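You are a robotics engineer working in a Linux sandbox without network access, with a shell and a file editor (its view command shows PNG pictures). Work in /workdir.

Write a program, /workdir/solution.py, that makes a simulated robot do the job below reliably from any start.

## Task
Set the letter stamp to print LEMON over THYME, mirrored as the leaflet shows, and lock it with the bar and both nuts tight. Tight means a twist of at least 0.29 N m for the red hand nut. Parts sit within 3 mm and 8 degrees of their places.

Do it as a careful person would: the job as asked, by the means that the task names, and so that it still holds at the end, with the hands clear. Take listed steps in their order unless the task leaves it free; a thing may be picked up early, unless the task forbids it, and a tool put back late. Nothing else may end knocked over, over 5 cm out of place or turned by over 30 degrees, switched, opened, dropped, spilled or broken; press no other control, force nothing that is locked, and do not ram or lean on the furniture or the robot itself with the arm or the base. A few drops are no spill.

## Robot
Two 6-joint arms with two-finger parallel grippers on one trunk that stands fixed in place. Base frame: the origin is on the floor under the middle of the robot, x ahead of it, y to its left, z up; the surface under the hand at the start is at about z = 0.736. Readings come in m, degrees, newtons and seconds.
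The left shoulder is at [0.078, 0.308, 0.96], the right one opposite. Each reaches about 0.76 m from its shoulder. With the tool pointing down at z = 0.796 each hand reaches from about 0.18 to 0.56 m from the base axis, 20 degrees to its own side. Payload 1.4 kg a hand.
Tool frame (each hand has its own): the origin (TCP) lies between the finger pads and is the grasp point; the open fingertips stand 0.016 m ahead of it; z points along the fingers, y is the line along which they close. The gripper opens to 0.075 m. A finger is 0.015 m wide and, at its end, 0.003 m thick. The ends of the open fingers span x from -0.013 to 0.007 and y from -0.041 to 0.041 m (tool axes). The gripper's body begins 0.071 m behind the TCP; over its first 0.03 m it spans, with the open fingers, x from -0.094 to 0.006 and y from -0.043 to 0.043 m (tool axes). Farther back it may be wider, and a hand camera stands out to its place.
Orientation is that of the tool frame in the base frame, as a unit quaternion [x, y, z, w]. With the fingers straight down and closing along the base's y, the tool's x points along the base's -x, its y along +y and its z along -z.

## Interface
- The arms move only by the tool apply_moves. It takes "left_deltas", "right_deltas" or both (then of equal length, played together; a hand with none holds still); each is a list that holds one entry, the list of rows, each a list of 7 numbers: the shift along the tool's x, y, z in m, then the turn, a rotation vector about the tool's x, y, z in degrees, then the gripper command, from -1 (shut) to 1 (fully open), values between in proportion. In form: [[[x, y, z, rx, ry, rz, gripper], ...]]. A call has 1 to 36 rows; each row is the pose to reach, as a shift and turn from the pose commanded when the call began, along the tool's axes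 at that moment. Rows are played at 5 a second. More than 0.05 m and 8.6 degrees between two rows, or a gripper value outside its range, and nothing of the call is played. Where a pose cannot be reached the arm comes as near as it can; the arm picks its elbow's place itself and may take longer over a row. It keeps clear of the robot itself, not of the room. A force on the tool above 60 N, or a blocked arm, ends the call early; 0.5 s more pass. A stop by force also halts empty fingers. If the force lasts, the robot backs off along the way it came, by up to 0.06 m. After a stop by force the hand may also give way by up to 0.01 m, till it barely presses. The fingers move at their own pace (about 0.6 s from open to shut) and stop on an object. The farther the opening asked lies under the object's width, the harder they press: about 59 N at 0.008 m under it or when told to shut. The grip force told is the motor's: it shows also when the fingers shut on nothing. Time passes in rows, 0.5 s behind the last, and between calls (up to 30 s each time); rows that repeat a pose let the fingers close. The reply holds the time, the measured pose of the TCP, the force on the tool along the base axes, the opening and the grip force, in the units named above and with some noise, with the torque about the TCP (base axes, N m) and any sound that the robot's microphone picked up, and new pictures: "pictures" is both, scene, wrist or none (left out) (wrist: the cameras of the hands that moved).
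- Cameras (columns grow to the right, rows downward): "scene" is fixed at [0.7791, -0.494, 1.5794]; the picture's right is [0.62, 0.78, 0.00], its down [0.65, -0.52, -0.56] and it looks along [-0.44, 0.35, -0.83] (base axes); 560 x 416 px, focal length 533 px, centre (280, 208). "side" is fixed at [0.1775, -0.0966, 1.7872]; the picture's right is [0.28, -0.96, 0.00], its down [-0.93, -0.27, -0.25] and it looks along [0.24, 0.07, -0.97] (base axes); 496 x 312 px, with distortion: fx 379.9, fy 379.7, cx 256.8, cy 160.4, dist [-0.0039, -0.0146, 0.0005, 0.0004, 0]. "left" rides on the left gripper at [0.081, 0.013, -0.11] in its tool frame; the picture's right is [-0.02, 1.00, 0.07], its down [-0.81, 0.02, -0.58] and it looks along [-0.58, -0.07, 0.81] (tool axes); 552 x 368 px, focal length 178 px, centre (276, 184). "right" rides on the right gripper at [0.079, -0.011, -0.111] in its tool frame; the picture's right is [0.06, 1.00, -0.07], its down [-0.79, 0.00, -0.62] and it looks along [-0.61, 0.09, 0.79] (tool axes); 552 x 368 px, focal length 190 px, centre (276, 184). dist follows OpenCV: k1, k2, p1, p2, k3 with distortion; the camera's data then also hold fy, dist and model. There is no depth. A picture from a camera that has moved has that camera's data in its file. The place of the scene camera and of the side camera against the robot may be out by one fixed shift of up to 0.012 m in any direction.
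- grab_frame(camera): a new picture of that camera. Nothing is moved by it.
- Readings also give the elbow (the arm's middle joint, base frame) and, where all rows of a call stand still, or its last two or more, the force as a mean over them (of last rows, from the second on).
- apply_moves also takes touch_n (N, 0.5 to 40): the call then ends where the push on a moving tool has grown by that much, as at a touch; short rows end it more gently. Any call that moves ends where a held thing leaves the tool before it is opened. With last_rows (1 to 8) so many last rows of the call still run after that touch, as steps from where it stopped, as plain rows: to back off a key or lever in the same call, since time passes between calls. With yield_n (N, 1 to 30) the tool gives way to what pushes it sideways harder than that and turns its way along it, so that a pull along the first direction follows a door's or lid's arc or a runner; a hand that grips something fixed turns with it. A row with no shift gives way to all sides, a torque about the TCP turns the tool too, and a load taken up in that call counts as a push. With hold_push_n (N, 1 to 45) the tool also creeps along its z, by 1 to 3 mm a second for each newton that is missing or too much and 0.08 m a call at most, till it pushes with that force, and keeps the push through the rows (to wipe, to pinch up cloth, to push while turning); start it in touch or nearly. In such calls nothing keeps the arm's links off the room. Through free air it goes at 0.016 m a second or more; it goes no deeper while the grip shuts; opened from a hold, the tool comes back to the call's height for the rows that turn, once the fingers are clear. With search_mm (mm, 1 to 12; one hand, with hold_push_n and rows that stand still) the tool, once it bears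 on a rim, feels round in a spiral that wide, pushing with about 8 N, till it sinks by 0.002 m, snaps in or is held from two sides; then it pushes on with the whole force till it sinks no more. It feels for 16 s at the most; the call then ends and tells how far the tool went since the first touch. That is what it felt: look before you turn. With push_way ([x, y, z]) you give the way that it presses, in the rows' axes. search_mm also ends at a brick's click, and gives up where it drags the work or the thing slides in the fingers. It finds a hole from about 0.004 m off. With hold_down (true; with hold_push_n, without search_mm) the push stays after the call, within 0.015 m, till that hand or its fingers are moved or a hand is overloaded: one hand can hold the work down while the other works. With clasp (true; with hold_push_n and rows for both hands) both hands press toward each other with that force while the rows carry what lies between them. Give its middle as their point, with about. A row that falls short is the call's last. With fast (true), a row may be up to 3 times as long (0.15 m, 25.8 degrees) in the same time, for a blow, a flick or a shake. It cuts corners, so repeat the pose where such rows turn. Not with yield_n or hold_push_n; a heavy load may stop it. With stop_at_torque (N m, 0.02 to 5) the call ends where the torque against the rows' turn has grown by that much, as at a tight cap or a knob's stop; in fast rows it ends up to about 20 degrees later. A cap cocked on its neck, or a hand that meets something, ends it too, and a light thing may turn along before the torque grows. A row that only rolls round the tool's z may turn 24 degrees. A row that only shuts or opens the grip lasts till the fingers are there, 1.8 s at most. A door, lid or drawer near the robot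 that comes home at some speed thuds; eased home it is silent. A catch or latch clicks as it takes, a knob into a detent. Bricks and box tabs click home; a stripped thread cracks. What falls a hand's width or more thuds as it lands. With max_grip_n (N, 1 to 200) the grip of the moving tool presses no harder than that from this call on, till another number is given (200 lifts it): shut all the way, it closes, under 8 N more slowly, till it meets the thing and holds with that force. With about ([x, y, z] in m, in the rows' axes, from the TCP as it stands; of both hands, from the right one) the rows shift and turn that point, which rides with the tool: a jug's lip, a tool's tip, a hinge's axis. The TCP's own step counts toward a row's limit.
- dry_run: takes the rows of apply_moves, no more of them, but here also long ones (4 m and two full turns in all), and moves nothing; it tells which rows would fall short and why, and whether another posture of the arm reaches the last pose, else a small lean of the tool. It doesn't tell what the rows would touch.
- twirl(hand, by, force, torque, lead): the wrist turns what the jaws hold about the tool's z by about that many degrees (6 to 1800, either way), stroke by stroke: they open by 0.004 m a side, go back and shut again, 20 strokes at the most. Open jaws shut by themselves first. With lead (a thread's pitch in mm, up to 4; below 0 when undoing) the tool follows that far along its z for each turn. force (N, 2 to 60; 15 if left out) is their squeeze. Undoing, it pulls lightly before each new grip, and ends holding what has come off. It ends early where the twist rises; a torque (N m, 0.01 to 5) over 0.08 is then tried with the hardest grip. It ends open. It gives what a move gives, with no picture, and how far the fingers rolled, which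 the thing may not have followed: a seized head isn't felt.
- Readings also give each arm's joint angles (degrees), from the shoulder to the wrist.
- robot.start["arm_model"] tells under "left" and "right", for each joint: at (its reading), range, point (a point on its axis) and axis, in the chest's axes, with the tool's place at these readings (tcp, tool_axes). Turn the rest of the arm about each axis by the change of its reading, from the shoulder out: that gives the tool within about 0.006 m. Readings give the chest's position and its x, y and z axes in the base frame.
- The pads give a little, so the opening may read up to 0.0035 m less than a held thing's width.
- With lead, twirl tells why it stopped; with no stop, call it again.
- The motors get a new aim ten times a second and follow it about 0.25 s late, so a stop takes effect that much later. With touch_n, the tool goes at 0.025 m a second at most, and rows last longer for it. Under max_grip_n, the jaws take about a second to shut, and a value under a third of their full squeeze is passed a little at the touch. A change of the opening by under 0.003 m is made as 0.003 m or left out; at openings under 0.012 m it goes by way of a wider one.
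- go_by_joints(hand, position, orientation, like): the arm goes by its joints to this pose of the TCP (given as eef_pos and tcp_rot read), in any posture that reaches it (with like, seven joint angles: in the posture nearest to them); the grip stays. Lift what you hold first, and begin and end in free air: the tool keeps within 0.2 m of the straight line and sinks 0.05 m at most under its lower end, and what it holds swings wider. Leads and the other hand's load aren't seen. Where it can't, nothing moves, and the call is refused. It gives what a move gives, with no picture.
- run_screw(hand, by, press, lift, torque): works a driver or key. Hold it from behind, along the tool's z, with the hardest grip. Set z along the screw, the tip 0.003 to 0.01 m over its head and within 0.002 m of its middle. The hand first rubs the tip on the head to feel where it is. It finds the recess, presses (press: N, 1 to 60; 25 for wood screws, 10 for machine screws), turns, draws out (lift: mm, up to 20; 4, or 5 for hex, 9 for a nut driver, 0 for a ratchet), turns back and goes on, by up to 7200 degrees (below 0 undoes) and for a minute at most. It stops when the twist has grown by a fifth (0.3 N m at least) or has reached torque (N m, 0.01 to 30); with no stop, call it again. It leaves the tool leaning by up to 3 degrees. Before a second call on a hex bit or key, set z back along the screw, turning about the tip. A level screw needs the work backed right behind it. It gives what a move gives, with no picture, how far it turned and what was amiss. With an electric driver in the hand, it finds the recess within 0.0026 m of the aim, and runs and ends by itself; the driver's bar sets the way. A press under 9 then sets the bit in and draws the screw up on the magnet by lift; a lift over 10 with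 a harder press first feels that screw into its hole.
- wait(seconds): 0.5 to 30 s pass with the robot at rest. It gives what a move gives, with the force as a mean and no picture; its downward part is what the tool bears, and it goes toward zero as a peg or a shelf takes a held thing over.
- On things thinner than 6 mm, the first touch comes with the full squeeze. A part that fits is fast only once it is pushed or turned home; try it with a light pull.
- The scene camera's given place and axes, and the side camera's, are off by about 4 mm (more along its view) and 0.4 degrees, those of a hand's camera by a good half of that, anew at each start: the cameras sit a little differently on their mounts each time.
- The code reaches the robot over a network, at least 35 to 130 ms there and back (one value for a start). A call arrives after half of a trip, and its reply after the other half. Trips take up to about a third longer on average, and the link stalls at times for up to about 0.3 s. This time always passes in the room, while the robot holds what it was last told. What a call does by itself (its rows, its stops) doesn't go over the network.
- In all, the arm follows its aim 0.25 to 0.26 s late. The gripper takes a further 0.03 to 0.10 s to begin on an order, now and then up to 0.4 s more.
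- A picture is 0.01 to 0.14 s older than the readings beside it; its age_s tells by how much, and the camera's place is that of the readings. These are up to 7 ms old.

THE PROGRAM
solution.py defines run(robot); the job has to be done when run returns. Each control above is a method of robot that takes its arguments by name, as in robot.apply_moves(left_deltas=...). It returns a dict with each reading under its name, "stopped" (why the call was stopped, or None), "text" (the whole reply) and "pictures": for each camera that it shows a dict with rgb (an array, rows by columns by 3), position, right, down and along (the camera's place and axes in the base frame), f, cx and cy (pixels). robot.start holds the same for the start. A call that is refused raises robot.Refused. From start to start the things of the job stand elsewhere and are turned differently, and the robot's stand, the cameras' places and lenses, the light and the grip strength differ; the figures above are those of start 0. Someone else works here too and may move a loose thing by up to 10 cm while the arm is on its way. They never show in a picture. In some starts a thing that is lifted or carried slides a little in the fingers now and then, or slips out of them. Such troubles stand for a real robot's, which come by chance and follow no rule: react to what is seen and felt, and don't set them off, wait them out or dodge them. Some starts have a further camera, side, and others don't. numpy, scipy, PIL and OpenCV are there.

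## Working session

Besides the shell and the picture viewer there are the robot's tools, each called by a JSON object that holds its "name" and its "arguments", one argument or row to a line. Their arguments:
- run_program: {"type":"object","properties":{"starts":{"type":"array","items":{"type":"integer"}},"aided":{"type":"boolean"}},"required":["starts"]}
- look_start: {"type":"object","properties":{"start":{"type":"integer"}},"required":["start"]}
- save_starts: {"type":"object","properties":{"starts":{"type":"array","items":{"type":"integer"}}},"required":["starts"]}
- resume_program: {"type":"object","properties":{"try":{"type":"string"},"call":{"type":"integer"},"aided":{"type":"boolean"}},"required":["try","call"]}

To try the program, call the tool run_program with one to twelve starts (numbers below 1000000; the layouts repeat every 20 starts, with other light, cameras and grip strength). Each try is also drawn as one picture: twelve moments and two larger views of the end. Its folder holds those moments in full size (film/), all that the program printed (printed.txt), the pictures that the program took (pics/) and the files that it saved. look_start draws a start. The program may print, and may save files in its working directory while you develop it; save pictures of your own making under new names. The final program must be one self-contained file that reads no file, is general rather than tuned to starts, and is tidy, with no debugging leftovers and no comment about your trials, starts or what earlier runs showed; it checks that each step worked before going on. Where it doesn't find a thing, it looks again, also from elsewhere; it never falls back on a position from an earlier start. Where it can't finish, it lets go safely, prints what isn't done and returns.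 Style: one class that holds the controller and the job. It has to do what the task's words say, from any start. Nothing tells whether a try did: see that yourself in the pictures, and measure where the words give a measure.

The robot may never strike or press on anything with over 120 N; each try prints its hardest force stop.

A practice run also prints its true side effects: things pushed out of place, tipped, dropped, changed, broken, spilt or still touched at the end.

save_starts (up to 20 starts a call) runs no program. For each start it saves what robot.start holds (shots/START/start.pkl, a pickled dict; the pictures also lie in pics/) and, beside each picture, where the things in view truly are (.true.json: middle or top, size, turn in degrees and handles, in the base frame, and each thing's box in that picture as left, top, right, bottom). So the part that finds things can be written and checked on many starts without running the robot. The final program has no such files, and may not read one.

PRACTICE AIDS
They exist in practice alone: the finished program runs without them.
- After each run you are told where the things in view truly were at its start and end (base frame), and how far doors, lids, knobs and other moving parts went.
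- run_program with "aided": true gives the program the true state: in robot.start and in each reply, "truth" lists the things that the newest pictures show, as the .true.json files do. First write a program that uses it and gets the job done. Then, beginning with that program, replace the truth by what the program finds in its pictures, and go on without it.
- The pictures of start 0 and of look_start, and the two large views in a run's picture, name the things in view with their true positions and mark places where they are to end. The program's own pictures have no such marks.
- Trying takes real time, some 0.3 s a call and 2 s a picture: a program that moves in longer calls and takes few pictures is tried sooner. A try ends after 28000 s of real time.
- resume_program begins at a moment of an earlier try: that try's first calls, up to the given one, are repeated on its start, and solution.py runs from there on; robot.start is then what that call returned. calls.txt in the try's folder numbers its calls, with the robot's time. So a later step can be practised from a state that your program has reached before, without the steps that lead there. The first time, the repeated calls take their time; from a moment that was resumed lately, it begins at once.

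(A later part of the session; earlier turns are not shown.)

```bash
cd /workdir && cat src/p6_look.py src/p7_plan.py
```

```text
    # ------------------------------------------------------------ the look round

    def spot_stamp(self):
        """Rough pose of the stamp: the one on which the cameras agree best."""
        shape, found = shape_of("stamp", self.scale, self.fitted), []
        for camera in self.robot.start["pictures"]:
            if camera in HANDS:
                view = self.look(camera)
            else:
                picture = self.robot.grab_frame(camera=camera)["pictures"][camera]
                view = make_view(picture, camera_pose(picture))
            poses = shift(0.5, 0, self.table) @ turn(2, np.arange(-180, 0, 10))
            for likeness, guess in seek(view, shape, poses, self.table + PLATE * MM, 0.36, 0.003, 3):
                match = fit(view, shape, guess, [15, 15, 15, 3, 3, 10])
                found.append((likeness * (0.3 + match.score) * match.seen, guess))
        support = [sum(score for score, other in found if norm(other[:3, 3] - pose[:3, 3]) < 0.04) + own for own, pose in found]
        note("spot", max(support, default=0))
        return found[np.argmax(support)][1] if max(support, default=0) > 0.7 else None

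    def survey(self, x, y):
        """Pictures of the table round a point, from many postures of both arms."""
        views = []
        for hand in HANDS:
            side = np.sign(ARM_BASE[hand][1])
            across = np.linspace(np.clip(y + side * 0.4, -0.48, 0.48), y / 2 + side * 0.04, 4)
            spots = ([(x - 0.14, y, 0) for y in across] + [(x, y, side * roll) for roll in (-80, 0, 80)]
                     + [(x + 0.1, y, side * 70) for y in across[::-1]] + [(x - 0.02, y, side * -60) for y in across[:3]])
            views += [self.view_from_above([hand], np.array([*spot, self.table + PLATE * MM]), 0.19, 0.11, roll)
                      for *spot, roll in spots]
        return [view for view in views if view]

    def place_of(self, sighting):
        """Pose of what a picture showed, by the present knowledge of the arm's errors and the parts' scale."""
        local = sighting.local.copy()
        local[:3, 3] *= self.scale / sighting.scale
        return sighting.view.pose @ local

    def calibrate(self, views, groups):
        """Finds the arms' errors, the table's height and the parts' scale with which the sightings of each thing agree."""
        sightings = [sighting for group in groups for sighting in group]
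        owner = np.repeat(np.arange(len(groups)), [len(group) for group in groups])
        local = np.array([sighting.local for sighting in sightings])
        joints = np.array([sighting.view.joints for sighting in sightings])
        hands = np.array([sighting.view.hand for sighting in sightings])
        scales = np.array([sighting.scale for sighting in sightings])
        noise = np.diag(np.square([0.8, 0.8, 0.8, 0.25, 0.25, 0.25]))
        weights = np.array([inv(np.linalg.cholesky(inv(sighting.firmness + 1e-4 * np.eye(6)) + noise)) for sighting in sightings])
        yaws = np.array([heading(self.place_of(sighting)[:, 0]) for sighting in sightings])
        periods = np.array([SYMMETRY.get(sighting.name, 180) for sighting in sightings])
        places = np.array([[*self.place_of(group[0])[:2, 3] / MM, 0, heading(self.place_of(group[0])[:, 0])] for group in groups])
        flips = np.round((yaws - places[owner, 3]) / periods) * periods
        lifts = np.array([0.3 if group[0].name == "stamp" else 2.0 for group in groups])

        def adopt(values):
            for hand, errors in zip(HANDS, values[2:34].reshape(2, -1)):
                self.arms[hand].errors = errors * ERROR_SPREAD
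            self.table, self.scale = ROUGH_TABLE_HEIGHT + 0.007 * values[0], 1 + 0.05 * values[1]
            return values[34:].reshape(-1, 4)

        def residuals(values, tolerance):
            x, y, lift, yaw = adopt(values)[owner].T
            seen = local.copy()
            seen[:, :3, 3] *= (self.scale / scales)[:, None]
            for hand in HANDS:
                seen[hands == hand] = self.true_pose(hand, joints[hands == hand]) @ self.mount(hand) @ seen[hands == hand]
            error = to_vector(shift(-x * MM, -y * MM, -self.table - lift * MM) @ seen @ turn(2, -yaw - flips)) / VECTOR_UNIT
            error = np.einsum("nij,nj->ni", weights, error)
            error /= (1 + (error**2).sum(1, keepdims=True) / tolerance**2)**0.42
            return np.concatenate([error.ravel(), values[:34], values[36::4] / lifts])

        values = np.concatenate([[(self.table - ROUGH_TABLE_HEIGHT) / 0.007, (self.scale - 1) / 0.05],
                                 *(self.arms[hand].errors / ERROR_SPREAD for hand in HANDS), places.ravel()])
        for tolerance in (10, 3):
            values = least_squares(residuals, values, args=(tolerance,), max_nfev=20, ftol=1e-4).x
        adopt(values)
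        note("calib", len(sightings), self.table * 1000, self.scale * 100)
        for view in views:
            view.pose = self.true_pose(view.hand, view.joints) @ self.mount(view.hand)

    def sight_stamp(self, view, fitted, poses, reach, rises=(0,)):
        """The stamp in a picture, sought round the given poses; at several heights while the arm's errors are unknown."""
        shape = shape_of("stamp", self.scale, fitted)
        found = [item for rise in rises
                 for item in seek(view, shape, shift(z=rise) @ poses, poses[0, 2, 3] + rise + PLATE * MM, reach, 0.003)]
        likeness, guess = max(found, key=lambda item: item[0], default=(0, None))
        spread = [15, 15, 15, 4, 4, 10] if len(rises) > 1 else [8, 8, 2, 0.4, 0.4, 6]
        return [match_part(view, "stamp", self.scale, guess, spread, (2, 1), fitted)] if likeness > 0.3 else []

    def group(self, sightings, tolerance, label=str):
        """Sightings that show one and the same thing, the clearest first."""
        groups = []
        for sighting in sorted(sightings, key=lambda sighting: -sighting.quality):
            gaps = [norm((self.place_of(sighting) - self.place_of(group[0]))[:2, 3])
                    if label(group[0].name) == label(sighting.name) else np.inf for group in groups]
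            if min(gaps, default=np.inf) < tolerance:
                groups[np.argmin(gaps)].append(sighting)
            else:
                groups.append([sighting])
        return groups

    def sight_all(self, views, kinds):
        return [sighting for view, kind in product(views, kinds)
                for sighting in sight(view, kind, np.array([*view.pose[:2, 3], self.table]), 0.24, self.scale, 2.0)]

    def middle_of(self, thing):
        return apply(thing.pose, [0, 0, self.size_of(thing.name)[2] / 2])

    def enlist(self, views, sightings):
        """Adds the things that the sightings show, and as unread blocks of no trust whatever else stands out."""
        clutter, places = mosaic(views, np.array([*self.middle, self.table + 0.008]), GROUND_CELL, standing_out)
        clutter, found = blur(clutter, 1.5), []
        for group in self.group(sightings, 0.008, kind_of):
            weights = np.array([(item.quality - 0.5) * (0.25 / norm(item.local[:3, 3]))**4 for item in group])
            votes = [weights[[other.name == item.name for other in group]].sum() for item in group]
            best = group[np.argmax(votes + 0.01 * weights)]
            if max(votes) > 0.6 or self.ground_at(clutter, self.place_of(best)[:3, 3]) > 0.2:
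                found.append(SimpleNamespace(name=best.name, pose=self.place_of(best), trust=max(votes), checked=False))
        found.sort(key=lambda thing: (thing.name != "stamp", -thing.trust))
        found += [SimpleNamespace(name="?", pose=shift(*places[at][:2], self.table), trust=0.0, checked=False)
                  for at in peaks(clutter, 0.25, 3, 80)]
        for thing in found:
            x, y = thing.pose[:2, 3] - self.middle
            room = self.room_at(thing.pose[:3, 3], trust=-1)
            if room > 0.004 if thing.trust > 0.3 else room > 0.011 and -0.28 < x < 0.26 and abs(y) < 0.55:
                self.things.append(thing)

    def map_ground(self, views):
        """Maps the mats and how far each point of the table lies from an edge of a mat or of the known table."""
        plan, places = mosaic(views, np.array([*self.middle, self.table]), GROUND_CELL,
                              lambda tone: np.dstack([tone[..., 1] - tone[..., 0], np.gradient(tone, axis=1)]))
        x, y = places[..., 0], places[..., 1]
        sure = np.array([self.middle_of(thing) for thing in self.things if thing.trust > 0.3])
        low, high = sure.min(0), np.maximum(sure.max(0), self.middle_of(self.stamp) + 0.09)
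        self.limits = [high[0] + 0.025, min(self.limits[1], low[1] - 0.06), max(self.limits[2], high[1] + 0.06)]
        mats = np.zeros(x.shape, np.uint8)
        green = (plan[..., 0] > 0.4) & (x > low[0]) & (x < self.limits[0])
        for outline in cv2.findContours(green.astype(np.uint8), cv2.RETR_EXTERNAL, cv2.CHAIN_APPROX_SIMPLE)[0]:
            if cv2.contourArea(outline) * GROUND_CELL**2 > 0.003:
                cv2.fillConvexPoly(mats, np.round(cv2.boxPoints(cv2.minAreaRect(outline))).astype(np.int32), 1)
        edges = []
        for slope in np.arange(-0.2, 0.2, 0.01):
            nearest = (sure[:, 0] - slope * sure[:, 1]).min()
            line = np.round((nearest - x + slope * y) / GROUND_CELL)
            edges += [(norm(plan[line == k, 1:].clip(-0.1, 0.1).sum(0)), slope, nearest - k * GROUND_CELL) for k in range(4, 36)]
        _, slope, front = max(edges)
        note("front edge", slope, front, max(edges)[0], np.median([e[0] for e in edges]))
        inside = x - slope * y - front
        known = (inside > 0.008) & (x < high[0]) & (y > low[1] - 0.1) & (y < high[1] + 0.1)
        footing = sum(ndimage.distance_transform_edt(known & (mats == on), GROUND_CELL) for on in (0, 1))
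        self.ground = SimpleNamespace(places=places, mats=mats, footing=footing, inside=inside)

    def ground_at(self, layer, points):
        """Values of a map of the table at the given points."""
        cells = np.round((points[..., :2] - self.middle) / GROUND_CELL * [1, -1]).astype(int) + len(layer) // 2
        return layer[cells[..., 1].clip(0, len(layer) - 1), cells[..., 0].clip(0, len(layer) - 1)]

    def look_round(self):
        """Finds the stamp, then the arms' errors, the loose parts and the free table."""
        for hand in HANDS:
            self.park(hand)
        rough = self.spot_stamp()
        if rough is None:
            for hand in HANDS:
                self.view_from_above([hand], np.array([0.48, ARM_BASE[hand][1] / 3, self.table]), 0.3, 0.15)
                rough = self.spot_stamp() if rough is None else rough
        if rough is None:
            raise RuntimeError("the stamp is not in view")
        self.middle = rough[:2, 3]
        self.limits = rough[[0, 1, 1], 3] + [0.11, -0.48, 0.48]
        views = self.survey(*self.middle)
        self.views = views  #dev
        stamps = [sighting for view in views
                  for sighting in self.sight_stamp(view, (), rough @ turn(2, [-7, 0, 7]), 0.09, np.arange(-0.03, 0.04, 0.012))
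                  if sighting.quality > 0.6]
        if len(stamps) < 3:
            raise InterruptedError("the stamp was not seen clearly")
        self.calibrate(views, [max(self.group(stamps, 0.06), key=len)])
        parts = self.sight_all(views, ("block", "nut", "bar"))
        for tolerance in (0.02, 0.01):
            self.calibrate(views, [group for group in self.group(stamps + parts, tolerance) if len(group) > 2])
        self.enlist(views, max(self.group(stamps, 0.008), key=len) + parts)
        self.stamp = self.things[0]
        self.map_ground(views)
        note("things", *[f"{t.name}:{t.trust:.2f}{versus(self, t)}" for t in self.things if t.trust or "FALSE" not in versus(self, t)], len(self.things))
        note("errors", *[self.arms[h].errors for h in HANDS])

    # ------------------------------------------------------------ keeping track of things

    def locate_stamp(self, view, loose=()):
        """Renews the stamp's pose from a picture, with `loose` parts lying on it; False if the picture doesn't show it."""
        load, fitted = self.arms[view.hand].load, self.fitted + loose
        if load:
            fingers = np.concatenate([finger_corners(side, load.width) for side in (-1, 1)])
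            for corners in (apply(load.held, self.corners_of(load.name, 0.002)), fingers):
                hide(view, apply(self.tool(view.hand), corners))
        guess = shift(*self.stamp.pose[:2, 3], self.table) @ turn(2, heading(self.stamp.pose[:, 0]))
        found = [match_part(view, "stamp", self.scale, guess, [8, 8, 2, 0.4, 0.4, 4], (2, 1), fitted)]
        found += self.sight_stamp(view, fitted, guess @ turn(2, [-5, 0, 5]), 0.03)
        if max(sighting.quality for sighting in found) < 0.55:
            found += self.sight_stamp(view, fitted, guess @ turn(2, np.arange(0, 360, 6)), 0.14)
        best = max(found, key=lambda sighting: sighting.quality)
        note("  stamp", [f.quality for f in found], best.seen, to_vector(inv(guess) @ best.pose) / VECTOR_UNIT)
        if best.quality > 0.42:
            self.stamp.pose = best.pose if self.fitted else nearest_turn("stamp", best.pose, guess)
        return best.quality > 0.42

    def search_stamp(self, hand):
        """Looks for the stamp from higher up and from several sides, also where the fixed cameras see it."""
        for roll, distance in product((0, 70, -70), (0.28, 0.2)):
            rough = self.spot_stamp() if roll and distance < 0.25 else None
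            if rough is not None:
                self.stamp.pose = nearest_turn("stamp", rough, self.stamp.pose)
            view = self.view_from_above([hand], self.stamp.pose[:3, 3], distance, TRAVEL_HEIGHT, roll)
            if view and self.locate_stamp(view):
                return
        raise RuntimeError("the stamp is not in view")

    def confirm(self, view, thing):
        """Refines a loose thing's place from a close picture; False if the picture doesn't show it there, turned that way.

        The thing is sought on the level, or, if it is seen from low down, on a slope that faces the camera.
        """
        ray = (thing.pose - view.pose)[:3, 3]
        line = view.pose[:3, 3] + np.outer(np.linspace(0, 0.93, 30), ray)
        for other in self.things:
            if other is not thing and other.trust > 0.3 and gap(line, other.pose, self.size_of(other.name)).min() < 0.003:
                hide(view, apply(other.pose, self.corners_of(other.name, 0.001)))
        slope = max(0.0, 45 - np.degrees(np.arcsin(-ray[2] / norm(ray))))
        frame = turn(1, slope) @ turn(2, -heading(ray))
        view, pose = altered(view, pose=frame @ view.pose), frame @ thing.pose
        top = apply(pose, [0, 0, self.size_of(thing.name)[2]])[2]
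        found = seek(view, shape_of(thing.name, self.scale), pose[None], top, 0.014, 0.002 if thing.name == "bar" else 0.001)
        matches = [match_part(view, thing.name, self.scale, guess, (4, 4, 0.1, 0.05, 0.05, 0.3 if slope else 1.5))
< truncated lines 235-240 >
...         thing.pose = inv(frame) @ best.pose
        return best.quality > 0.3

    def sight_near(self, view, thing):
        """The best sighting at a thing's place, or else one nearby that no other thing accounts for."""
        centre, kind = self.middle_of(thing), kind_of(thing.name)
        centre[2] = self.table + self.ground_at(self.ground.mats, centre) * MAT * MM
        for reach, least in ((0.02, 0.5), (0.14, 0.6))[:1 + (thing.trust > 0.3)]:
            found = [sighting for kind in ((kind, "?") if kind == "block" else (kind,))
                     for sighting in sight(view, kind, centre, reach, self.scale)
                     if sighting.quality > least and self.room_at(self.middle_of(sighting), thing, 0.3) > 0.004]
            note("  near", thing.name, reach, [(f.name, f.quality) for f in found])
            if found:
                return max(found, key=lambda sighting: sighting.quality - 0.1 * (sighting.name == "?"))
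        return None

    def examine(self, thing):
        """Looks at a thing from several sides until two readings agree; strikes it off the list if it isn't there."""
        readings, seen = [altered(thing)], False
        for roll in (None, -60, 60, 0):
            view = self.view_from_above(HANDS, self.middle_of(thing), 0.15, TRAVEL_HEIGHT, roll)
            best = view and self.sight_near(view, thing)
            if best:
                thing.name, thing.pose, thing.checked, seen = best.name, best.pose, True, True
                note("  at", versus(self, thing))
                if any(alike(best, reading, 0.008) for reading in readings):
                    thing.trust = 1.0
                    return
                readings.append(best)
            elif not seen and (thing.trust <= 0.3 or roll is not None):
                break
        thing.trust = 0.1
        if not seen:
            self.forget(thing)

    def forget(self, thing):
        self.things = [other for other in self.things if other is not thing]

    def find(self, name):
        """The loose part of that name, or else a block that has yet to be stood up and read."""
        wanted = [seat[0] for seat in self.pending()]
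        for searches in range(3):
            if searches:
                views = self.survey(*self.middle + [0.06 * (3 - 2 * searches), 0])
                self.enlist(views, self.sight_all(views, [kind_of(name)]))
            while True:
                known = [thing for thing in self.things if thing.trust > 0.3]
                names = [thing.name for thing in known]
                for thing in known:
                    if thing.name == name and thing.checked:
                        return thing
                doubtful = [thing for thing in self.things if kind_of(thing.name) == kind_of(name) and not thing.checked
                            and (thing.name == name or thing.trust < 0.6 or names.count(thing.name) > wanted.count(thing.name))]
                if not doubtful:
                    break
                self.examine(max(doubtful, key=lambda thing: (thing.name == name, thing.name in wanted, thing.trust)))
            if kind_of(name) == "block" and "?" in names:
                return known[names.index("?")]
        raise RuntimeError(f"no {name} was found")

    # ------------------------------------------------------------ planning

    def room_at(self, points, without=None, trust=0.0):
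        """Distance from points to the nearest thing; the stamp counts as high as its type."""
        room = np.full(points.shape[:-1], 1.0)
        for thing in self.things:
            if thing is not without and thing.trust > trust:
                size = self.size_of(thing.name) * ([1, 1, 1.8] if thing.name == "stamp" else 1)
                room = np.minimum(room, gap(points, thing.pose, size))
        return room

    def effort(self, hand, poses):
        """Cost of bringing the tool to each pose and of lifting it from there; infinite where it can't be done."""
        cost, steep = np.full(poses.shape[:-2], np.inf), poses[..., 2, 2] < -0.55
        poses = poses[steep]
        cost[steep] = (strain(self.joints_for(hand, poses)) + 0.3 * strain(self.joints_for(hand, shift(z=0.03) @ poses))
                       + 2 * (1 + poses[:, 2, 2]) + np.where(self.in_bounds(hand, poses), 0, np.inf))
        for failed in self.arms[hand].failed_grasps:
            cost[steep] += 2 * np.exp(-(((poses - failed) / [0.7, 0.7, 0.7, 0.03])**2).sum((1, 2)))
        return cost

    def crowding(self, poses, opening, thing):
        """Cost of how near the open hand comes to other things and to the set type at each pose."""
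        points = carry_points(poses, gripper_points(opening))
        room = self.room_at(points, thing)
        if self.fitted:
            room = np.minimum(room, gap(points, self.stamp.pose, self.size_of("stamp") * [0.45, 0.63, 1.8]))
        return (np.maximum(0.012 - room.min(-1), 0) / 0.004)**3

    def bracing_effort(self, hand, seat, stamps):
        """The poses in which a hand may brace the stamp for a nut, and their costs, for each pose of the stamp."""
        stamps = stamps @ turn(2, 180 * (seat[1] < 0))
        poses, askew = stamps[:, None] @ braces(self.scale), 1 + stamps[:, 1, 0] * np.sign(ARM_BASE[hand][1])
        return poses, self.effort(hand, poses) + (5 * askew[:, None])**2

    def fitting_effort(self, hand, seat, stamps):
        """Cost of fitting a part with each grip, for each pose of the stamp."""
        grips, place = grips_of(kind_of(seat[0]), self.scale), self.seat_pose(seat, stamps)
        usable = np.isfinite(grips.fitting)

        def effort(poses):
            return self.effort(hand, poses[:, None] @ grips.poses[usable])

        cost = np.tile(grips.fitting, (len(stamps), 1))
        if seat[0] == "nut":
            cost[:, usable] += 2 * effort(upright(hand, place))
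        elif seat[0] == "bar":
            cost[:, usable] += effort(place) + effort(place @ turn(1, BAR_PITCH)) + self.effort(hand, self.on_far_end(stamps))[:, None]
        else:
            cost[:, usable] += effort(place) + np.minimum(*(effort(place @ dipped(self.scale, side, 0, 0, 0)) for side in (-1, 1)))
        return cost

    def tightening_effort(self, hand, seat, stamps):
        return self.fitting_effort(hand, seat, stamps).min(1) + self.bracing_effort(other_than(hand), seat, stamps)[1].min(1)

    def stamp_path(self, berth):
        return between(self.stamp.pose, berth, np.linspace(0, 1, 9))

    def room_by_path(self, points, berth):
        return np.min([gap(points, pose, self.size_of("stamp")) for pose in self.stamp_path(berth)], 0)

    def resting_places(self, thing):
        """Poses in which a part could be put down for a while, and their costs."""
        spots = self.ground.places[::5, ::5][self.ground.footing[::5, ::5] > 0.02]
        spots = spots + np.outer(self.ground_at(self.ground.mats, spots), [0, 0, MAT * MM])
        attitudes = turn(2, np.arange(0, 360, 15))
        if thing.pose[2, 2] < 0.7:
            lying = shift(*-self.middle_of(thing)[:2], -lowest(thing.pose, self.corners_of(thing.name))) @ thing.pose
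            attitudes = np.concatenate([attitudes, attitudes @ lying])
        poses = shift(*spots.T)[:, None] @ attitudes
        length = self.size_of(thing.name)[0] / 2 - 0.01
        points = carry_points(poses, np.outer(np.linspace(-length, length, 7) if thing.name == "bar" else [0], [1, 0, 0]))
        room = np.minimum.reduce([self.room_at(points, thing), self.room_by_path(points, self.berth),
                                  self.ground_at(self.ground.footing, points) + 0.012]).min(-1)
        cost = np.where(room > 0.03, (np.maximum(0.055 - room, 0) / 0.02)**2, np.inf)
        tiles = np.round(spots[:, :2] / 0.06) @ [1, 100]
        order = np.argsort(cost.min(1) + 0.1 * spots[:, 0])
        chosen = order[np.unique(tiles[order], return_index=True)[1]]
        usable = np.isfinite(cost[chosen])
        return poses[chosen][usable], cost[chosen][usable]

    def plan(self, thing, seat, direct=True):
        """The best hand and grip for a part, and where to put it down if it can't go to its seat in that grip."""
        grips = grips_of(kind_of(thing.name), self.scale)
        turns = turn(2, np.arange(0, 360, SYMMETRY.get(thing.name, 360)))
        opening = grips.widths.max() + FINGER_ROOM

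        def efforts(poses):
            return np.concatenate([self.effort(hand, poses[..., None, :, :] @ grips.poses) + grips.carrying for hand in HANDS], -1)

        slacks = np.array([0, -10, 10, -20, 20] if thing.name != "bar" and thing.pose[2, 2] > 0.7 else [0])
        starts = (thing.pose @ turns[:, None] @ turn(2, slacks)).reshape(-1, 4, 4)
        takes = efforts(starts) + np.tile(slacks / 7, len(turns))[:, None]**2
        which, ways = np.nonzero(np.isfinite(takes))
        takes[which, ways] += self.crowding(starts[which] @ grips.poses[ways % len(grips.poses)], opening, thing)
        fits = np.concatenate([self.fitting_effort(hand, seat, self.berth[None])[0] for hand in HANDS])
        take = takes.min(0)
        choices = [((take + fits).min() if direct else np.inf, (take + fits).argmin(), None)]
        if choices[0][0] > take.min() + fits.min() + RELAY_COST:
            spots, spot_costs = self.resting_places(thing)
            rests = efforts(spots) + spot_costs[:, None]
            retakes = np.min([rests] + [efforts(spots @ other) + spot_costs[:, None] for other in turns[1:]], 0)
            onward = fits
            for _ in range(3):
                relays = RELAY_COST + rests + np.minimum((retakes + onward).min(1, keepdims=True), 50)
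                onward = np.minimum(fits, relays.min(0, initial=np.inf))
            total = take + relays
            which, ways = np.unravel_index(np.argsort(total, axis=None)[:300], total.shape)
            costs = total[which, ways] + self.crowding(spots[which] @ grips.poses[ways % len(grips.poses)], opening, thing)
            choices += zip(costs, ways, spots[which])
        cost, way, spot = min(choices, key=lambda choice: choice[0])
        if np.isinf(cost):
            raise RuntimeError(f"the {thing.name} is out of reach")
        hand, k = divmod(way, len(grips.poses))
        same, slack = divmod(takes[:, way].argmin(), len(slacks))
        thing.pose = thing.pose @ turns[same]
        note("plan", thing.name, HANDS[hand], "cost", cost, "take", take[way], "grip", k, "slack", slacks[slack], "tilt", np.degrees(np.arccos(-(thing.pose @ grips.poses[k])[2, 2].clip(-1, 1))), "direct" if spot is None else spot[:2, 3])
        return SimpleNamespace(hand=HANDS[hand], grip=grips.poses[k], slack=slacks[slack], width=grips.widths[k], spot=spot)

    def seat_effort(self, seat, stamps):
        """Cost of a seat's work for each pose of the stamp."""
        effort = self.tightening_effort if seat[0] == "nut" else lambda *arguments: self.fitting_effort(*arguments).min(1)
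        return np.array([effort(hand, seat, stamps) for hand in HANDS])

    def workload(self, stamps):
        """Cost of the rest of the job for each pose of the stamp.

        A part on the far side has to be handed over, and the stamp can be moved again once the type is set.
        """
        costs = {}
        for seat in self.pending():
            places = [thing.pose[:3, 3] for thing in self.things if thing.name == seat[0]] or [self.stamp.pose[:3, 3]]
            far = [[np.mean(norm((places - ARM_BASE[hand])[:, :2], axis=1) > 0.55)] for hand in HANDS]
            costs[seat] = (self.seat_effort(seat, stamps) + 0.5 * RELAY_COST * np.array(far)).min(0)
        setting = [costs.pop(seat) for seat in TYPE_SEATS if seat in costs]
        return sum(setting) + np.minimum(sum(costs.values()), 2 * RELAY_COST if setting else np.inf)

    def in_the_way(self, berth):
        return [thing for thing in self.things if thing is not self.stamp and thing.trust and self.room_by_path(
            apply(thing.pose, box_points(*self.corners_of(thing.name)[[4, 1]], 0.03)), berth).min() < 0.012]

    def rim_of(self, stamps):
        """Points round the stamp's foot in each pose."""
        length, width, _ = self.size_of("stamp")
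        return carry_points(stamps, box_points((-length / 2, -width / 2, 0.002), (length / 2, width / 2, 0.002), 0.02))

    def footing_of(self, stamps):
        """How far within the bare table the stamp stands in each pose."""
        return self.ground_at(self.ground.footing * (1 - self.ground.mats), self.rim_of(stamps)).min(-1)

    def overhangs(self):
        return self.ground_at(self.ground.inside, self.rim_of(self.stamp.pose)).min() < 0

    def choose_berth(self):
        """The best place for the stamp, and the hand and grip that carry it there; with the bar on, it is slid by its type."""
        sliding = BAR_SEAT in self.fitted
        grips = grips_of("type" if sliding else "stamp", self.scale)
        spots = self.ground.places[::4, ::4][(self.ground.footing * (1 - self.ground.mats))[::4, ::4] > 0.04]
        berths = (shift(*spots.T)[:, None] @ turn(2, np.arange(0, 360, 10))).reshape(-1, 4, 4)
        berths = berths[self.footing_of(berths) > 0.006]
        work = self.workload(berths) + (np.maximum(0.03 - self.footing_of(berths), 0) / 0.009)**2
        best = np.argsort(work)[:400]
        berths, work, choices = berths[best], work[best], []
        for _ in range(1 if self.fitted else 2):
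            start = self.stamp.pose = self.stamp.pose @ turn(2, 0 if self.fitted else 180)
            choices.append((self.workload(start[None])[0] + RELAY_COST * (10 * self.overhangs() - 1), start, start, None, 0))
            way = norm(to_vector(inv(start) @ berths) * [8, 8, 8, 0, 0, 0.02], axis=1)
            way += [0.7 * RELAY_COST * len(self.in_the_way(berth)) for berth in berths]
            if sliding:
                way += [2 * RELAY_COST * (self.footing_of(self.stamp_path(berth)) == 0).sum() for berth in berths]
            for hand in HANDS:
                take = (self.effort(hand, start @ grips.poses) + grips.carrying
                        + self.crowding(start @ grips.poses, grips.widths[0] + FINGER_ROOM, self.stamp))
                cost = (work + way)[:, None] + take + self.effort(hand, berths[:, None] @ grips.poses)
                which, k = np.unravel_index(cost.argmin(), cost.shape)
                choices.append((cost.min(), start, berths[which], hand, k))
        cost, self.stamp.pose, self.berth, hand, k = min(choices, key=lambda choice: choice[0])
        note("berth", cost, "work", self.workload(self.berth[None]), self.berth[:2, 3], heading(self.berth[:, 0]), "from", self.stamp.pose[:2, 3], heading(self.stamp.pose[:, 0]), hand, k, [t.name for t in self.in_the_way(self.berth)])
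        if np.isinf(cost):
            raise RuntimeError("the stamp can't be brought within reach")
        return SimpleNamespace(hand=hand, grip=grips.poses[k], slack=0, width=grips.widths[k], spot=self.berth)
```

```bash
cd /workdir && cat src/p8_do.py
```

```text
    # ------------------------------------------------------------ picking up and putting down

    def contact_height(self, hand, aimed):
        """How far above the pose aimed at lies what the tool presses on; the readings miss a fifth of the arm's give."""
        return 1.25 * (self.tool(hand) - aimed)[2, 3]

    def touch_down(self, hand, pose, depths=(0.005, 0.009, 0.013)):
        """Lowers the tool past the pose at which it should touch; gives how far above that pose it did."""
        for depth in depths:
            self.glide(hand, shift(z=-depth) @ pose, speed=0.025)
            pressed = self.contact_height(hand, shift(z=-depth) @ pose)
            note("  touch", (pressed - depth) * 1000, "pressed", pressed * 1000, self.reply[hand + "_ft_force"])
            if pressed > 0.003:
                break
        return pressed - depth

    def check_load(self, view):
        """Finds in a picture how the load sits between the fingers."""
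        load = self.arms[view.hand].load
        in_tool = altered(view, pose=self.mount(view.hand))
        spread = [0.1, 1, 0.1, 0.1, 0.1, 0.3] if load.name == "bar" else [3, 0.5, 0.3, 0.1, 0.1, 0.1]
        match = match_part(in_tool, load.name, self.scale, load.held, spread, (2, 1))
        note("  load", match.score, to_vector(shift(z=-PAD) @ match.pose @ inv(load.held) @ shift(z=PAD)) / VECTOR_UNIT)
        snap(match, "load")  #dev
        if match.score > (0.75 if load.name == "nut" else 0.3):
            load.held = match.pose

    def pick(self, thing, plan):
        """Closes in on a thing by sight, feels for the surface under it if there is room, and lifts it."""
        hand, arm, grip = plan.hand, self.arms[plan.hand], turn(2, plan.slack) @ plan.grip
        opening = max(plan.width, self.size_of("block")[1] * (thing.name in STROKES)) + FINGER_ROOM
        low = lowest(thing.pose @ grip, finger_corners(1, 0)) - lowest(thing.pose, self.corners_of(thing.name))
        deep = shift(z=[-low - 0.005]) @ thing.pose @ grip
        feel = low < 0.008 or plan.spot is None and self.effort(hand, deep) + self.crowding(deep, opening, thing) < 12
        arm.opening = OPEN
        arm.failed_grasps.append(thing.pose @ grip)
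        self.move_over(hand, thing.pose @ grip)
        for height in (0.025, 0.007 - low if feel else 0):
            view = self.look(hand)
            if thing is self.stamp:
                self.require_stamp(view)
            elif not self.confirm(view, thing):
                thing.checked = False
                raise InterruptedError("a part was not in its place")
            arm.opening = opening if feel else plan.width + FINGER_ROOM
            self.settle(hand, shift(z=height) @ thing.pose @ grip, 0.002 + abs(height) / 5)
        if feel:
            thing.pose = along_ray(thing.pose, view.pose, self.touch_down(hand, shift(z=-low) @ thing.pose @ grip))
            self.settle(hand, shift(z=max(0.001 - low, 0)) @ thing.pose @ grip, 0.0015)
        tool = self.tool(hand)
        self.set_fingers(hand, SHUT)
        thing.held, thing.width = inv(tool) @ thing.pose @ turn(2, plan.slack), plan.width
        thing.held[1, 3] = inv(plan.grip)[1, 3]
        note("  grip", self.reply[hand + "_opening"] * 1000, plan.width * 1000, self.reply[hand + "_grasp_force"], (thing.held - inv(plan.grip))[:3, 3] * 1000)
        if not -0.004 < self.reply[hand + "_opening"] - plan.width < 0.0025:
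            self.set_fingers(hand, plan.width + FINGER_ROOM)
            thing.checked = False
            raise InterruptedError("the grip missed")
        arm.load = thing
        arm.failed_grasps.pop()
        if thing is not self.stamp:
            self.rise(hand)
            self.check_load(self.look(hand))

    def release(self, hand, room=FINGER_ROOM):
        arm = self.arms[hand]
        load, arm.load = arm.load, None
        load.pose = self.tool(hand) @ load.held
        self.set_fingers(hand, load.width + room)
        self.rise(hand)
        self.set_fingers(hand, OPEN)

    def set_down(self, hand, spot):
        load = self.arms[hand].load
        self.move_over(hand, spot @ inv(load.held))
        self.check_load(self.look(hand))
        self.settle(hand, shift(z=0.007) @ spot @ inv(load.held), 0.003)
        height = self.touch_down(hand, spot @ inv(load.held))
        self.glide(hand, shift(z=height - 0.001) @ spot @ inv(load.held))
        self.release(hand)
        load.pose[2, 3] = spot[2, 3]
        load.checked = self.confirm(self.look(hand), load) and load.name != "?"

    def put_aside(self, hand):
        """Puts the load down in the best free place."""
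        load = self.arms[hand].load
        spots, costs = self.resting_places(load)
        costs = costs + self.effort(hand, spots @ inv(load.held))
        best = np.argsort(costs)[:100]
        costs = costs[best] + self.crowding(spots[best] @ inv(load.held), load.width + FINGER_ROOM, load)
        if not np.isfinite(costs).any():
            raise RuntimeError(f"there is no room to put the {load.name} down")
        self.set_down(hand, spots[best[costs.argmin()]])

    def require_stamp(self, view):
        """Makes sure that the stamp is still about where it was, and finds how the load sits."""
        before, hand = self.stamp.pose, view.hand
        if self.arms[hand].load:
            self.check_load(view)
        if not self.locate_stamp(view):
            self.search_stamp(hand)
        elif norm((self.stamp.pose - before)[:3, 3]) < 0.02:
            return
        raise InterruptedError("the stamp was not in its place")

    def arrange_stamp(self):
        """True if the stamp is within good reach; else clears a part out of its way or moves it."""
        pending = self.pending()
        urgent = pending[:1] if pending[0] in TYPE_SEATS else pending
        handy = all(self.seat_effort(seat, self.stamp.pose[None]).min() < 2.5 for seat in urgent)
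        if self.fitted and handy and not self.overhangs():
            return True
        plan = self.choose_berth()
        if plan.hand is None:
            return True
        obstacles = sorted(self.in_the_way(plan.spot), key=lambda thing: thing.checked)
        if not obstacles:
            self.move_stamp(plan)
        elif not obstacles[0].checked:
            self.examine(obstacles[0])
        else:
            seat = next(seat for seat in SEATS if kind_of(seat[0]) == kind_of(obstacles[0].name))
            relay = self.plan(obstacles[0], seat, direct=False)
            self.pick(obstacles[0], relay)
            self.set_down(relay.hand, relay.spot)
        return False

    def move_stamp(self, plan):
        self.pick(self.stamp, plan)
        path = self.stamp_path(plan.spot) @ inv(self.stamp.held)
        if BAR_SEAT in self.fitted:
            self.glide(plan.hand, *shift(z=-0.002) @ path[::4], speed=0.04)
        else:
            self.glide(plan.hand, *shift(z=0.018) @ path[::4], speed=0.05)
            self.touch_down(plan.hand, path[-1])
        self.release(plan.hand)
        self.require_stamp(self.look(plan.hand))

    # ------------------------------------------------------------ fitting the parts

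    def load_offset(self, hand, seat):
        """Shift and turn of the load from its seat."""
        return to_vector(inv(self.seat_pose(seat)) @ self.tool(hand) @ self.arms[hand].load.held)

    def guide(self, hand, *poses, speed=0.025):
        """Moves the load along straight lines."""
        self.glide(hand, *(pose @ inv(self.arms[hand].load.held) for pose in poses), speed=speed)

    def gauge_load(self, hand, pose):
        """Rests the load in a pose, to learn how far it is from the camera; False if it finds no rest there."""
        load = self.arms[hand].load
        self.guide(hand, shift(z=0.007) @ pose, speed=0.06)
        height, tool = self.touch_down(hand, pose @ inv(load.held), (0.005, 0.009)), self.tool(hand)
        if height > -0.006:
            load.held = inv(tool) @ along_ray(tool @ load.held, tool @ self.mount(hand), -height)
        return height > -0.006

    def aim_at(self, hand, seat, loose=()):
        """Renews the stamp's pose from close by, but keeps the height at which the seat was felt."""
        felt = self.seat_pose(seat)[2, 3]
        self.locate_stamp(self.look(hand), loose)
        self.stamp.pose = shift(z=felt - self.seat_pose(seat)[2, 3]) @ self.stamp.pose

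    def press_along(self, hand, poses):
        """Moves the load through poses; gives the height at which it ends."""
        path = poses @ inv(self.arms[hand].load.held)
        self.follow(hand, path[1:])
        return poses[-1, 2, 3] + self.contact_height(hand, path[-1])

    def insert_block(self, hand, seat, attempt):
        """Dips one corner of the tilted block into the pocket, slides it into the pocket's corner and rights it there.

        That pushes the stamp a little toward the corner's side, so the side with more room is taken.
        """
        def poses(side, *steps):
            return self.seat_pose(seat) @ [dipped(self.scale, side, *step) for step in steps]

        def cost(side):
            pushed = self.stamp.pose @ shift(y=0.008 * side)
            room = min(self.footing_of(pushed), self.room_at(self.rim_of(pushed), self.stamp).min(), 0.03)
            inward = side * seat[2] < 0
            return (self.effort(hand, poses(side, (0, 0, 0)) @ inv(load.held))[0]
                    + (-1)**attempt * (inward * (1.5 if len(self.fitted) > 4 else 0.2) + ((0.03 - room) / 0.015)**2))

        load = self.arms[hand].load
        side = min((-1, 1), key=cost)
        if not self.gauge_load(hand, *poses(side, (-7, 0, 0, 0))):
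            return False
        self.guide(hand, *poses(side, (-5, 0, 5, 0), (0, 4, 5)), speed=0.04)
        self.aim_at(hand, seat)
        path = poses(side, *INSERTION)
        self.settle(hand, path[0] @ inv(load.held), 0.0015)
        height = self.press_along(hand, path) - self.seat_pose(seat)[2, 3]
        note("  insert", side, height * 1000, self.load_offset(hand, seat) / VECTOR_UNIT, self.reply[hand + "_ft_force"])
        return height < 0.004

    def stud_top(self, hand, seat):
        """Pose of the top of the stud that a part goes onto first, turned as the part is then."""
        top = self.seat_pose((None, seat[1] or STUD_X, 0, PLATE + STUD))
        return upright(hand, top) if seat[0] == "nut" else top

    def hook_on(self, hand, seat, hole=0.0, pitch=0.0):
        """Taps the load on the stud, beside its hole and then in a spiral round it; True once it has sunk onto the stud."""
        def poised(x, y):
            return self.stud_top(hand, seat) @ turn(1, pitch) @ shift(x - hole, y)

        if not self.gauge_load(hand, poised(0.006, 0)):
            return False
        level, grip = 0.0, inv(self.arms[hand].load.held)
        for offset in TAPS - [pitch * 0.1 * MM, 0]:
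            self.glide(hand, shift(z=0.005) @ self.tool(hand), shift(z=level + 0.005) @ poised(*offset) @ grip)
            self.aim_at(hand, seat)
            self.settle(hand, shift(z=level + 0.003) @ poised(*offset) @ grip, 0.0015)
            rise = self.touch_down(hand, shift(z=level) @ poised(*offset) @ grip, [0.006])
            note("  tap", offset * 1000, rise * 1000, self.load_offset(hand, seat)[:3] * 1000, spy(self, hand, seat))
            if rise < -0.0018:
                return True
            level += rise / 2
        return False

    def rub_home(self, hand, pose):
        """Rubs with the shut fingertips on what lies under them until it has sunk to the given pose."""
        self.arms[hand].opening = SHUT
        self.move_over(hand, pose)
        height = 0.017
        self.settle(hand, shift(z=height + 0.007) @ pose, 0.002)
        angles = np.linspace(0, 4 * np.pi, 21)
        for radius in (0, 0.004, 0.004, 0.006, 0.006, 0.008, 0.008):
            if radius:
                self.follow(hand, shift(radius * np.cos(angles), radius * np.sin(angles), height - 0.004) @ pose)
            height += self.touch_down(hand, shift(z=height) @ pose, np.arange(0.005, height + 0.012, 0.006))
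            if height < 0.004:
                return height > -0.005
        return False

    def lay_bar(self, hand, seat, attempt):
        """Hooks the held end of the bar onto its stud, lowers the bar between the rows and feels whether it is down."""
        load, hole = self.arms[hand].load, STUD_X * self.scale * MM
        if not self.hook_on(hand, seat, hole, BAR_PITCH):
            return False
        for steps, short in ((SINKING, 0.005), (wobble(LOWERING, [3.5, 0, 0, 0, 0], 14), 0.012)):
            path = hooked(self.stud_top(hand, seat), hole, *steps.T)
            height = self.press_along(hand, path) - path[-1, 2, 3]
            note("  lower", height * 1000, self.load_offset(hand, seat) / VECTOR_UNIT, self.reply[hand + "_ft_force"], spy(self, hand, seat))
            if height > short:
                raise InterruptedError("the bar did not go down")
        self.release(hand, 0.007)
        self.aim_at(hand, seat, (seat,))
        if self.rub_home(hand, self.on_far_end()):
            return True
        self.rise(hand)
        self.aim_at(hand, seat, (seat,))
        self.arms[hand].opening = load.width + FINGER_ROOM
        self.move_over(hand, self.seat_pose(seat) @ inv(load.held))
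        self.settle(hand, self.seat_pose(seat) @ shift(z=0.002) @ inv(load.held), 0.002)
        self.set_fingers(hand, SHUT)
        self.arms[hand].load = load
        raise InterruptedError("the bar did not go down")

    def on_far_end(self, stamps=None):
        """The tool's pose in which the fingertips rest on the far end of the seated bar."""
        return self.seat_pose((None, -56, 0, PLATE + SIZE["bar"][2]), stamps) @ DOWN @ shift(z=-TIP)

    def start_nut(self, hand, seat, attempt):
        """Sets the nut on its stud and gives it half a turn under light pressure, so that the thread takes."""
        if not self.hook_on(hand, seat):
            return False
        rolls = np.concatenate([-90 * ease(12), 180 * ease(24) - 90])
        self.press_along(hand, upright(hand, shift(z=-0.009) @ self.stud_top(hand, seat), rolls))
        note("  started", spy(self, hand, seat))
        return True

    def brace_stamp(self, hand, seat):
        """Stands the shut fingers beside the stamp's far end and leaves them there."""
        self.require_stamp(self.view_from_above([hand], self.middle_of(self.stamp), 0.2, TRAVEL_HEIGHT) or self.look(hand))
        poses, costs = (values[0] for values in self.bracing_effort(hand, seat, self.stamp.pose[None]))
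        pose = poses[(costs + self.crowding(poses, SHUT, self.stamp)).argmin()]
        off = shift(*0.012 * np.sign(seat[1]) * self.stamp.pose[:2, 1])
        self.arms[hand].opening = SHUT
        self.move_over(hand, off @ pose)
        self.glide(hand, off @ pose, pose)
        self.arms[hand].parked = True

    def tighten(self, seat):
        """Screws a nut down in half turns until the twist has risen enough, while the other hand braces the stamp."""
        def poses(roll, press=0.004):
            return upright(hand, self.seat_pose(seat) @ shift(z=0.002 - press), roll) @ grips.poses[grips.fitting.argmin()]

        hand = HANDS[self.seat_effort(seat, self.stamp.pose[None]).argmin()]
        grips, width, drags = grips_of("nut", self.scale), self.size_of("nut")[0], [0.1]
        self.brace_stamp(other_than(hand), seat)
        self.move_over(hand, poses(0))
        self.require_stamp(self.look(hand))
        self.arms[hand].opening = width + FINGER_ROOM
        self.glide(hand, poses(0, -0.025), poses(0, 0))
        for _ in range(24):
            self.aim_at(hand, seat)
            self.glide(hand, poses(-90, 0), speed=0.1)
            self.set_fingers(hand, SHUT)
            if abs(self.reply[hand + "_opening"] - width) > 0.004:
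                raise InterruptedError("the grip missed the nut")
            stopped = not self.follow(hand, poses(np.linspace(-90, 90, 27)), stop_at_torque=0.25)
            roll = to_vector(inv(poses(0)) @ self.tool(hand))[5]
            twist = self.reply[hand + "_torque"][2] - np.median(drags)
            note("  stroke", stopped, roll, twist, self.reply[hand + "_opening"] * 1000, self.reply[hand + "_ft_force"], spy(self, hand, seat))
            while stopped and twist < TIGHT and roll < 100:
                roll += 4
                self.follow(hand, poses(np.array([roll - 2, roll])))
                twist = self.reply[hand + "_torque"][2] - np.median(drags)
                note("  step", roll, twist, self.reply[hand + "_ft_force"], self.reply[other_than(hand) + "_ft_force"], spy(self, hand, seat))
            if twist > 0.1:
                self.glide(hand, poses(roll - 30 * twist, 0), speed=0.02)
            else:
                drags.append(self.reply[hand + "_torque"][2])
            self.set_fingers(hand, width + FINGER_ROOM)
            if twist >= TIGHT:
                self.tight += (seat,)
                note("TIGHT", twist, spy(self, hand, seat))
                return
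            self.glide(hand, poses(0, 0), speed=0.1)
        raise InterruptedError("the nut did not tighten")

    def fit_part(self, seat):
        """Fits a part, or else brings it to where it can be taken in a better grip."""
        self.berth = self.stamp.pose
        thing = self.find(seat[0])
        plan = self.plan(thing, seat, direct=thing.name == seat[0])
        self.pick(thing, plan)
        hand = plan.hand
        if plan.spot is not None:
            self.set_down(hand, plan.spot)
            return
        way = {"block": self.insert_block, "bar": self.lay_bar, "nut": self.start_nut}[kind_of(seat[0])]
        for attempt in range(4):
            place = upright(hand, self.seat_pose(seat)) if seat[0] == "nut" else self.seat_pose(seat)
            self.move_over(hand, place @ inv(thing.held))
            self.require_stamp(self.look(hand))
            if way(hand, seat, attempt):
                break
        else:
            raise InterruptedError("a part did not go in")
        if self.arms[hand].load:
            self.release(hand, 0.007)
        self.forget(thing)
        self.fitted += (seat,)
        self.locate_stamp(self.look(hand))
        note("FITTED", seat, seated(self, seat))

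    # ------------------------------------------------------------ the job

    def recover(self):
        """Frees and raises both hands."""
        for hand, arm in self.arms.items():
            load, opening = arm.load, self.reply[hand + "_opening"]
            if load and opening < 0.4 * load.width:
                arm.load, load.checked = None, False
                load.pose = shift(*(self.tool(hand) @ load.held)[:2, 3], self.table) @ turn(2, heading((self.tool(hand) @ load.held)[:, 0]))
                note("DROPPED", load.name)
            elif load and load is self.stamp:
                self.touch_down(hand, shift(z=self.table - (self.tool(hand) @ load.held)[2, 3]) @ self.tool(hand))
                self.release(hand)
            elif load:
                self.put_aside(hand)
            elif arm.opening == SHUT and opening > 0.003:
                self.set_fingers(hand, opening + 0.008)
            self.rise(hand)

    def advance(self):
        """Takes the next step of the job."""
        seat = self.pending()[0]
        if self.ground is None:
            self.look_round()
        elif self.arrange_stamp():
            (self.tighten if seat in self.fitted else self.fit_part)(seat)

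    def work(self):
        restore(self)  #dev
        steps = Counter()
        while self.pending():
            steps[self.pending()[0]] += 1
            if steps[self.pending()[0]] > (14 if self.fitted else 30):
                raise RuntimeError("there were too many setbacks")
            try:
                self.recover()
                keep(self)  #dev
                self.advance()
            except (InterruptedError, self.robot.Refused) as setback:
                note("SETBACK", setback)

    def withdraw(self):
        """Lets go of everything and takes both hands clear."""
        for _ in range(3):
            with suppress(InterruptedError, RuntimeError, self.robot.Refused):
                self.recover()
                keep(self)  #dev
                for hand in HANDS:
                    self.arms[hand].opening, self.arms[hand].parked = OPEN, False
                    self.park(hand)
                return

    def run(self):
        try:
            self.work()
        except RuntimeError as reason:
            note("GAVE UP", reason)
            print(f"Not done, as {reason}: " + ", ".join(seat[0] for seat in self.pending()))
        self.withdraw()


def run(robot):
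    StampSetter(robot).run()
```

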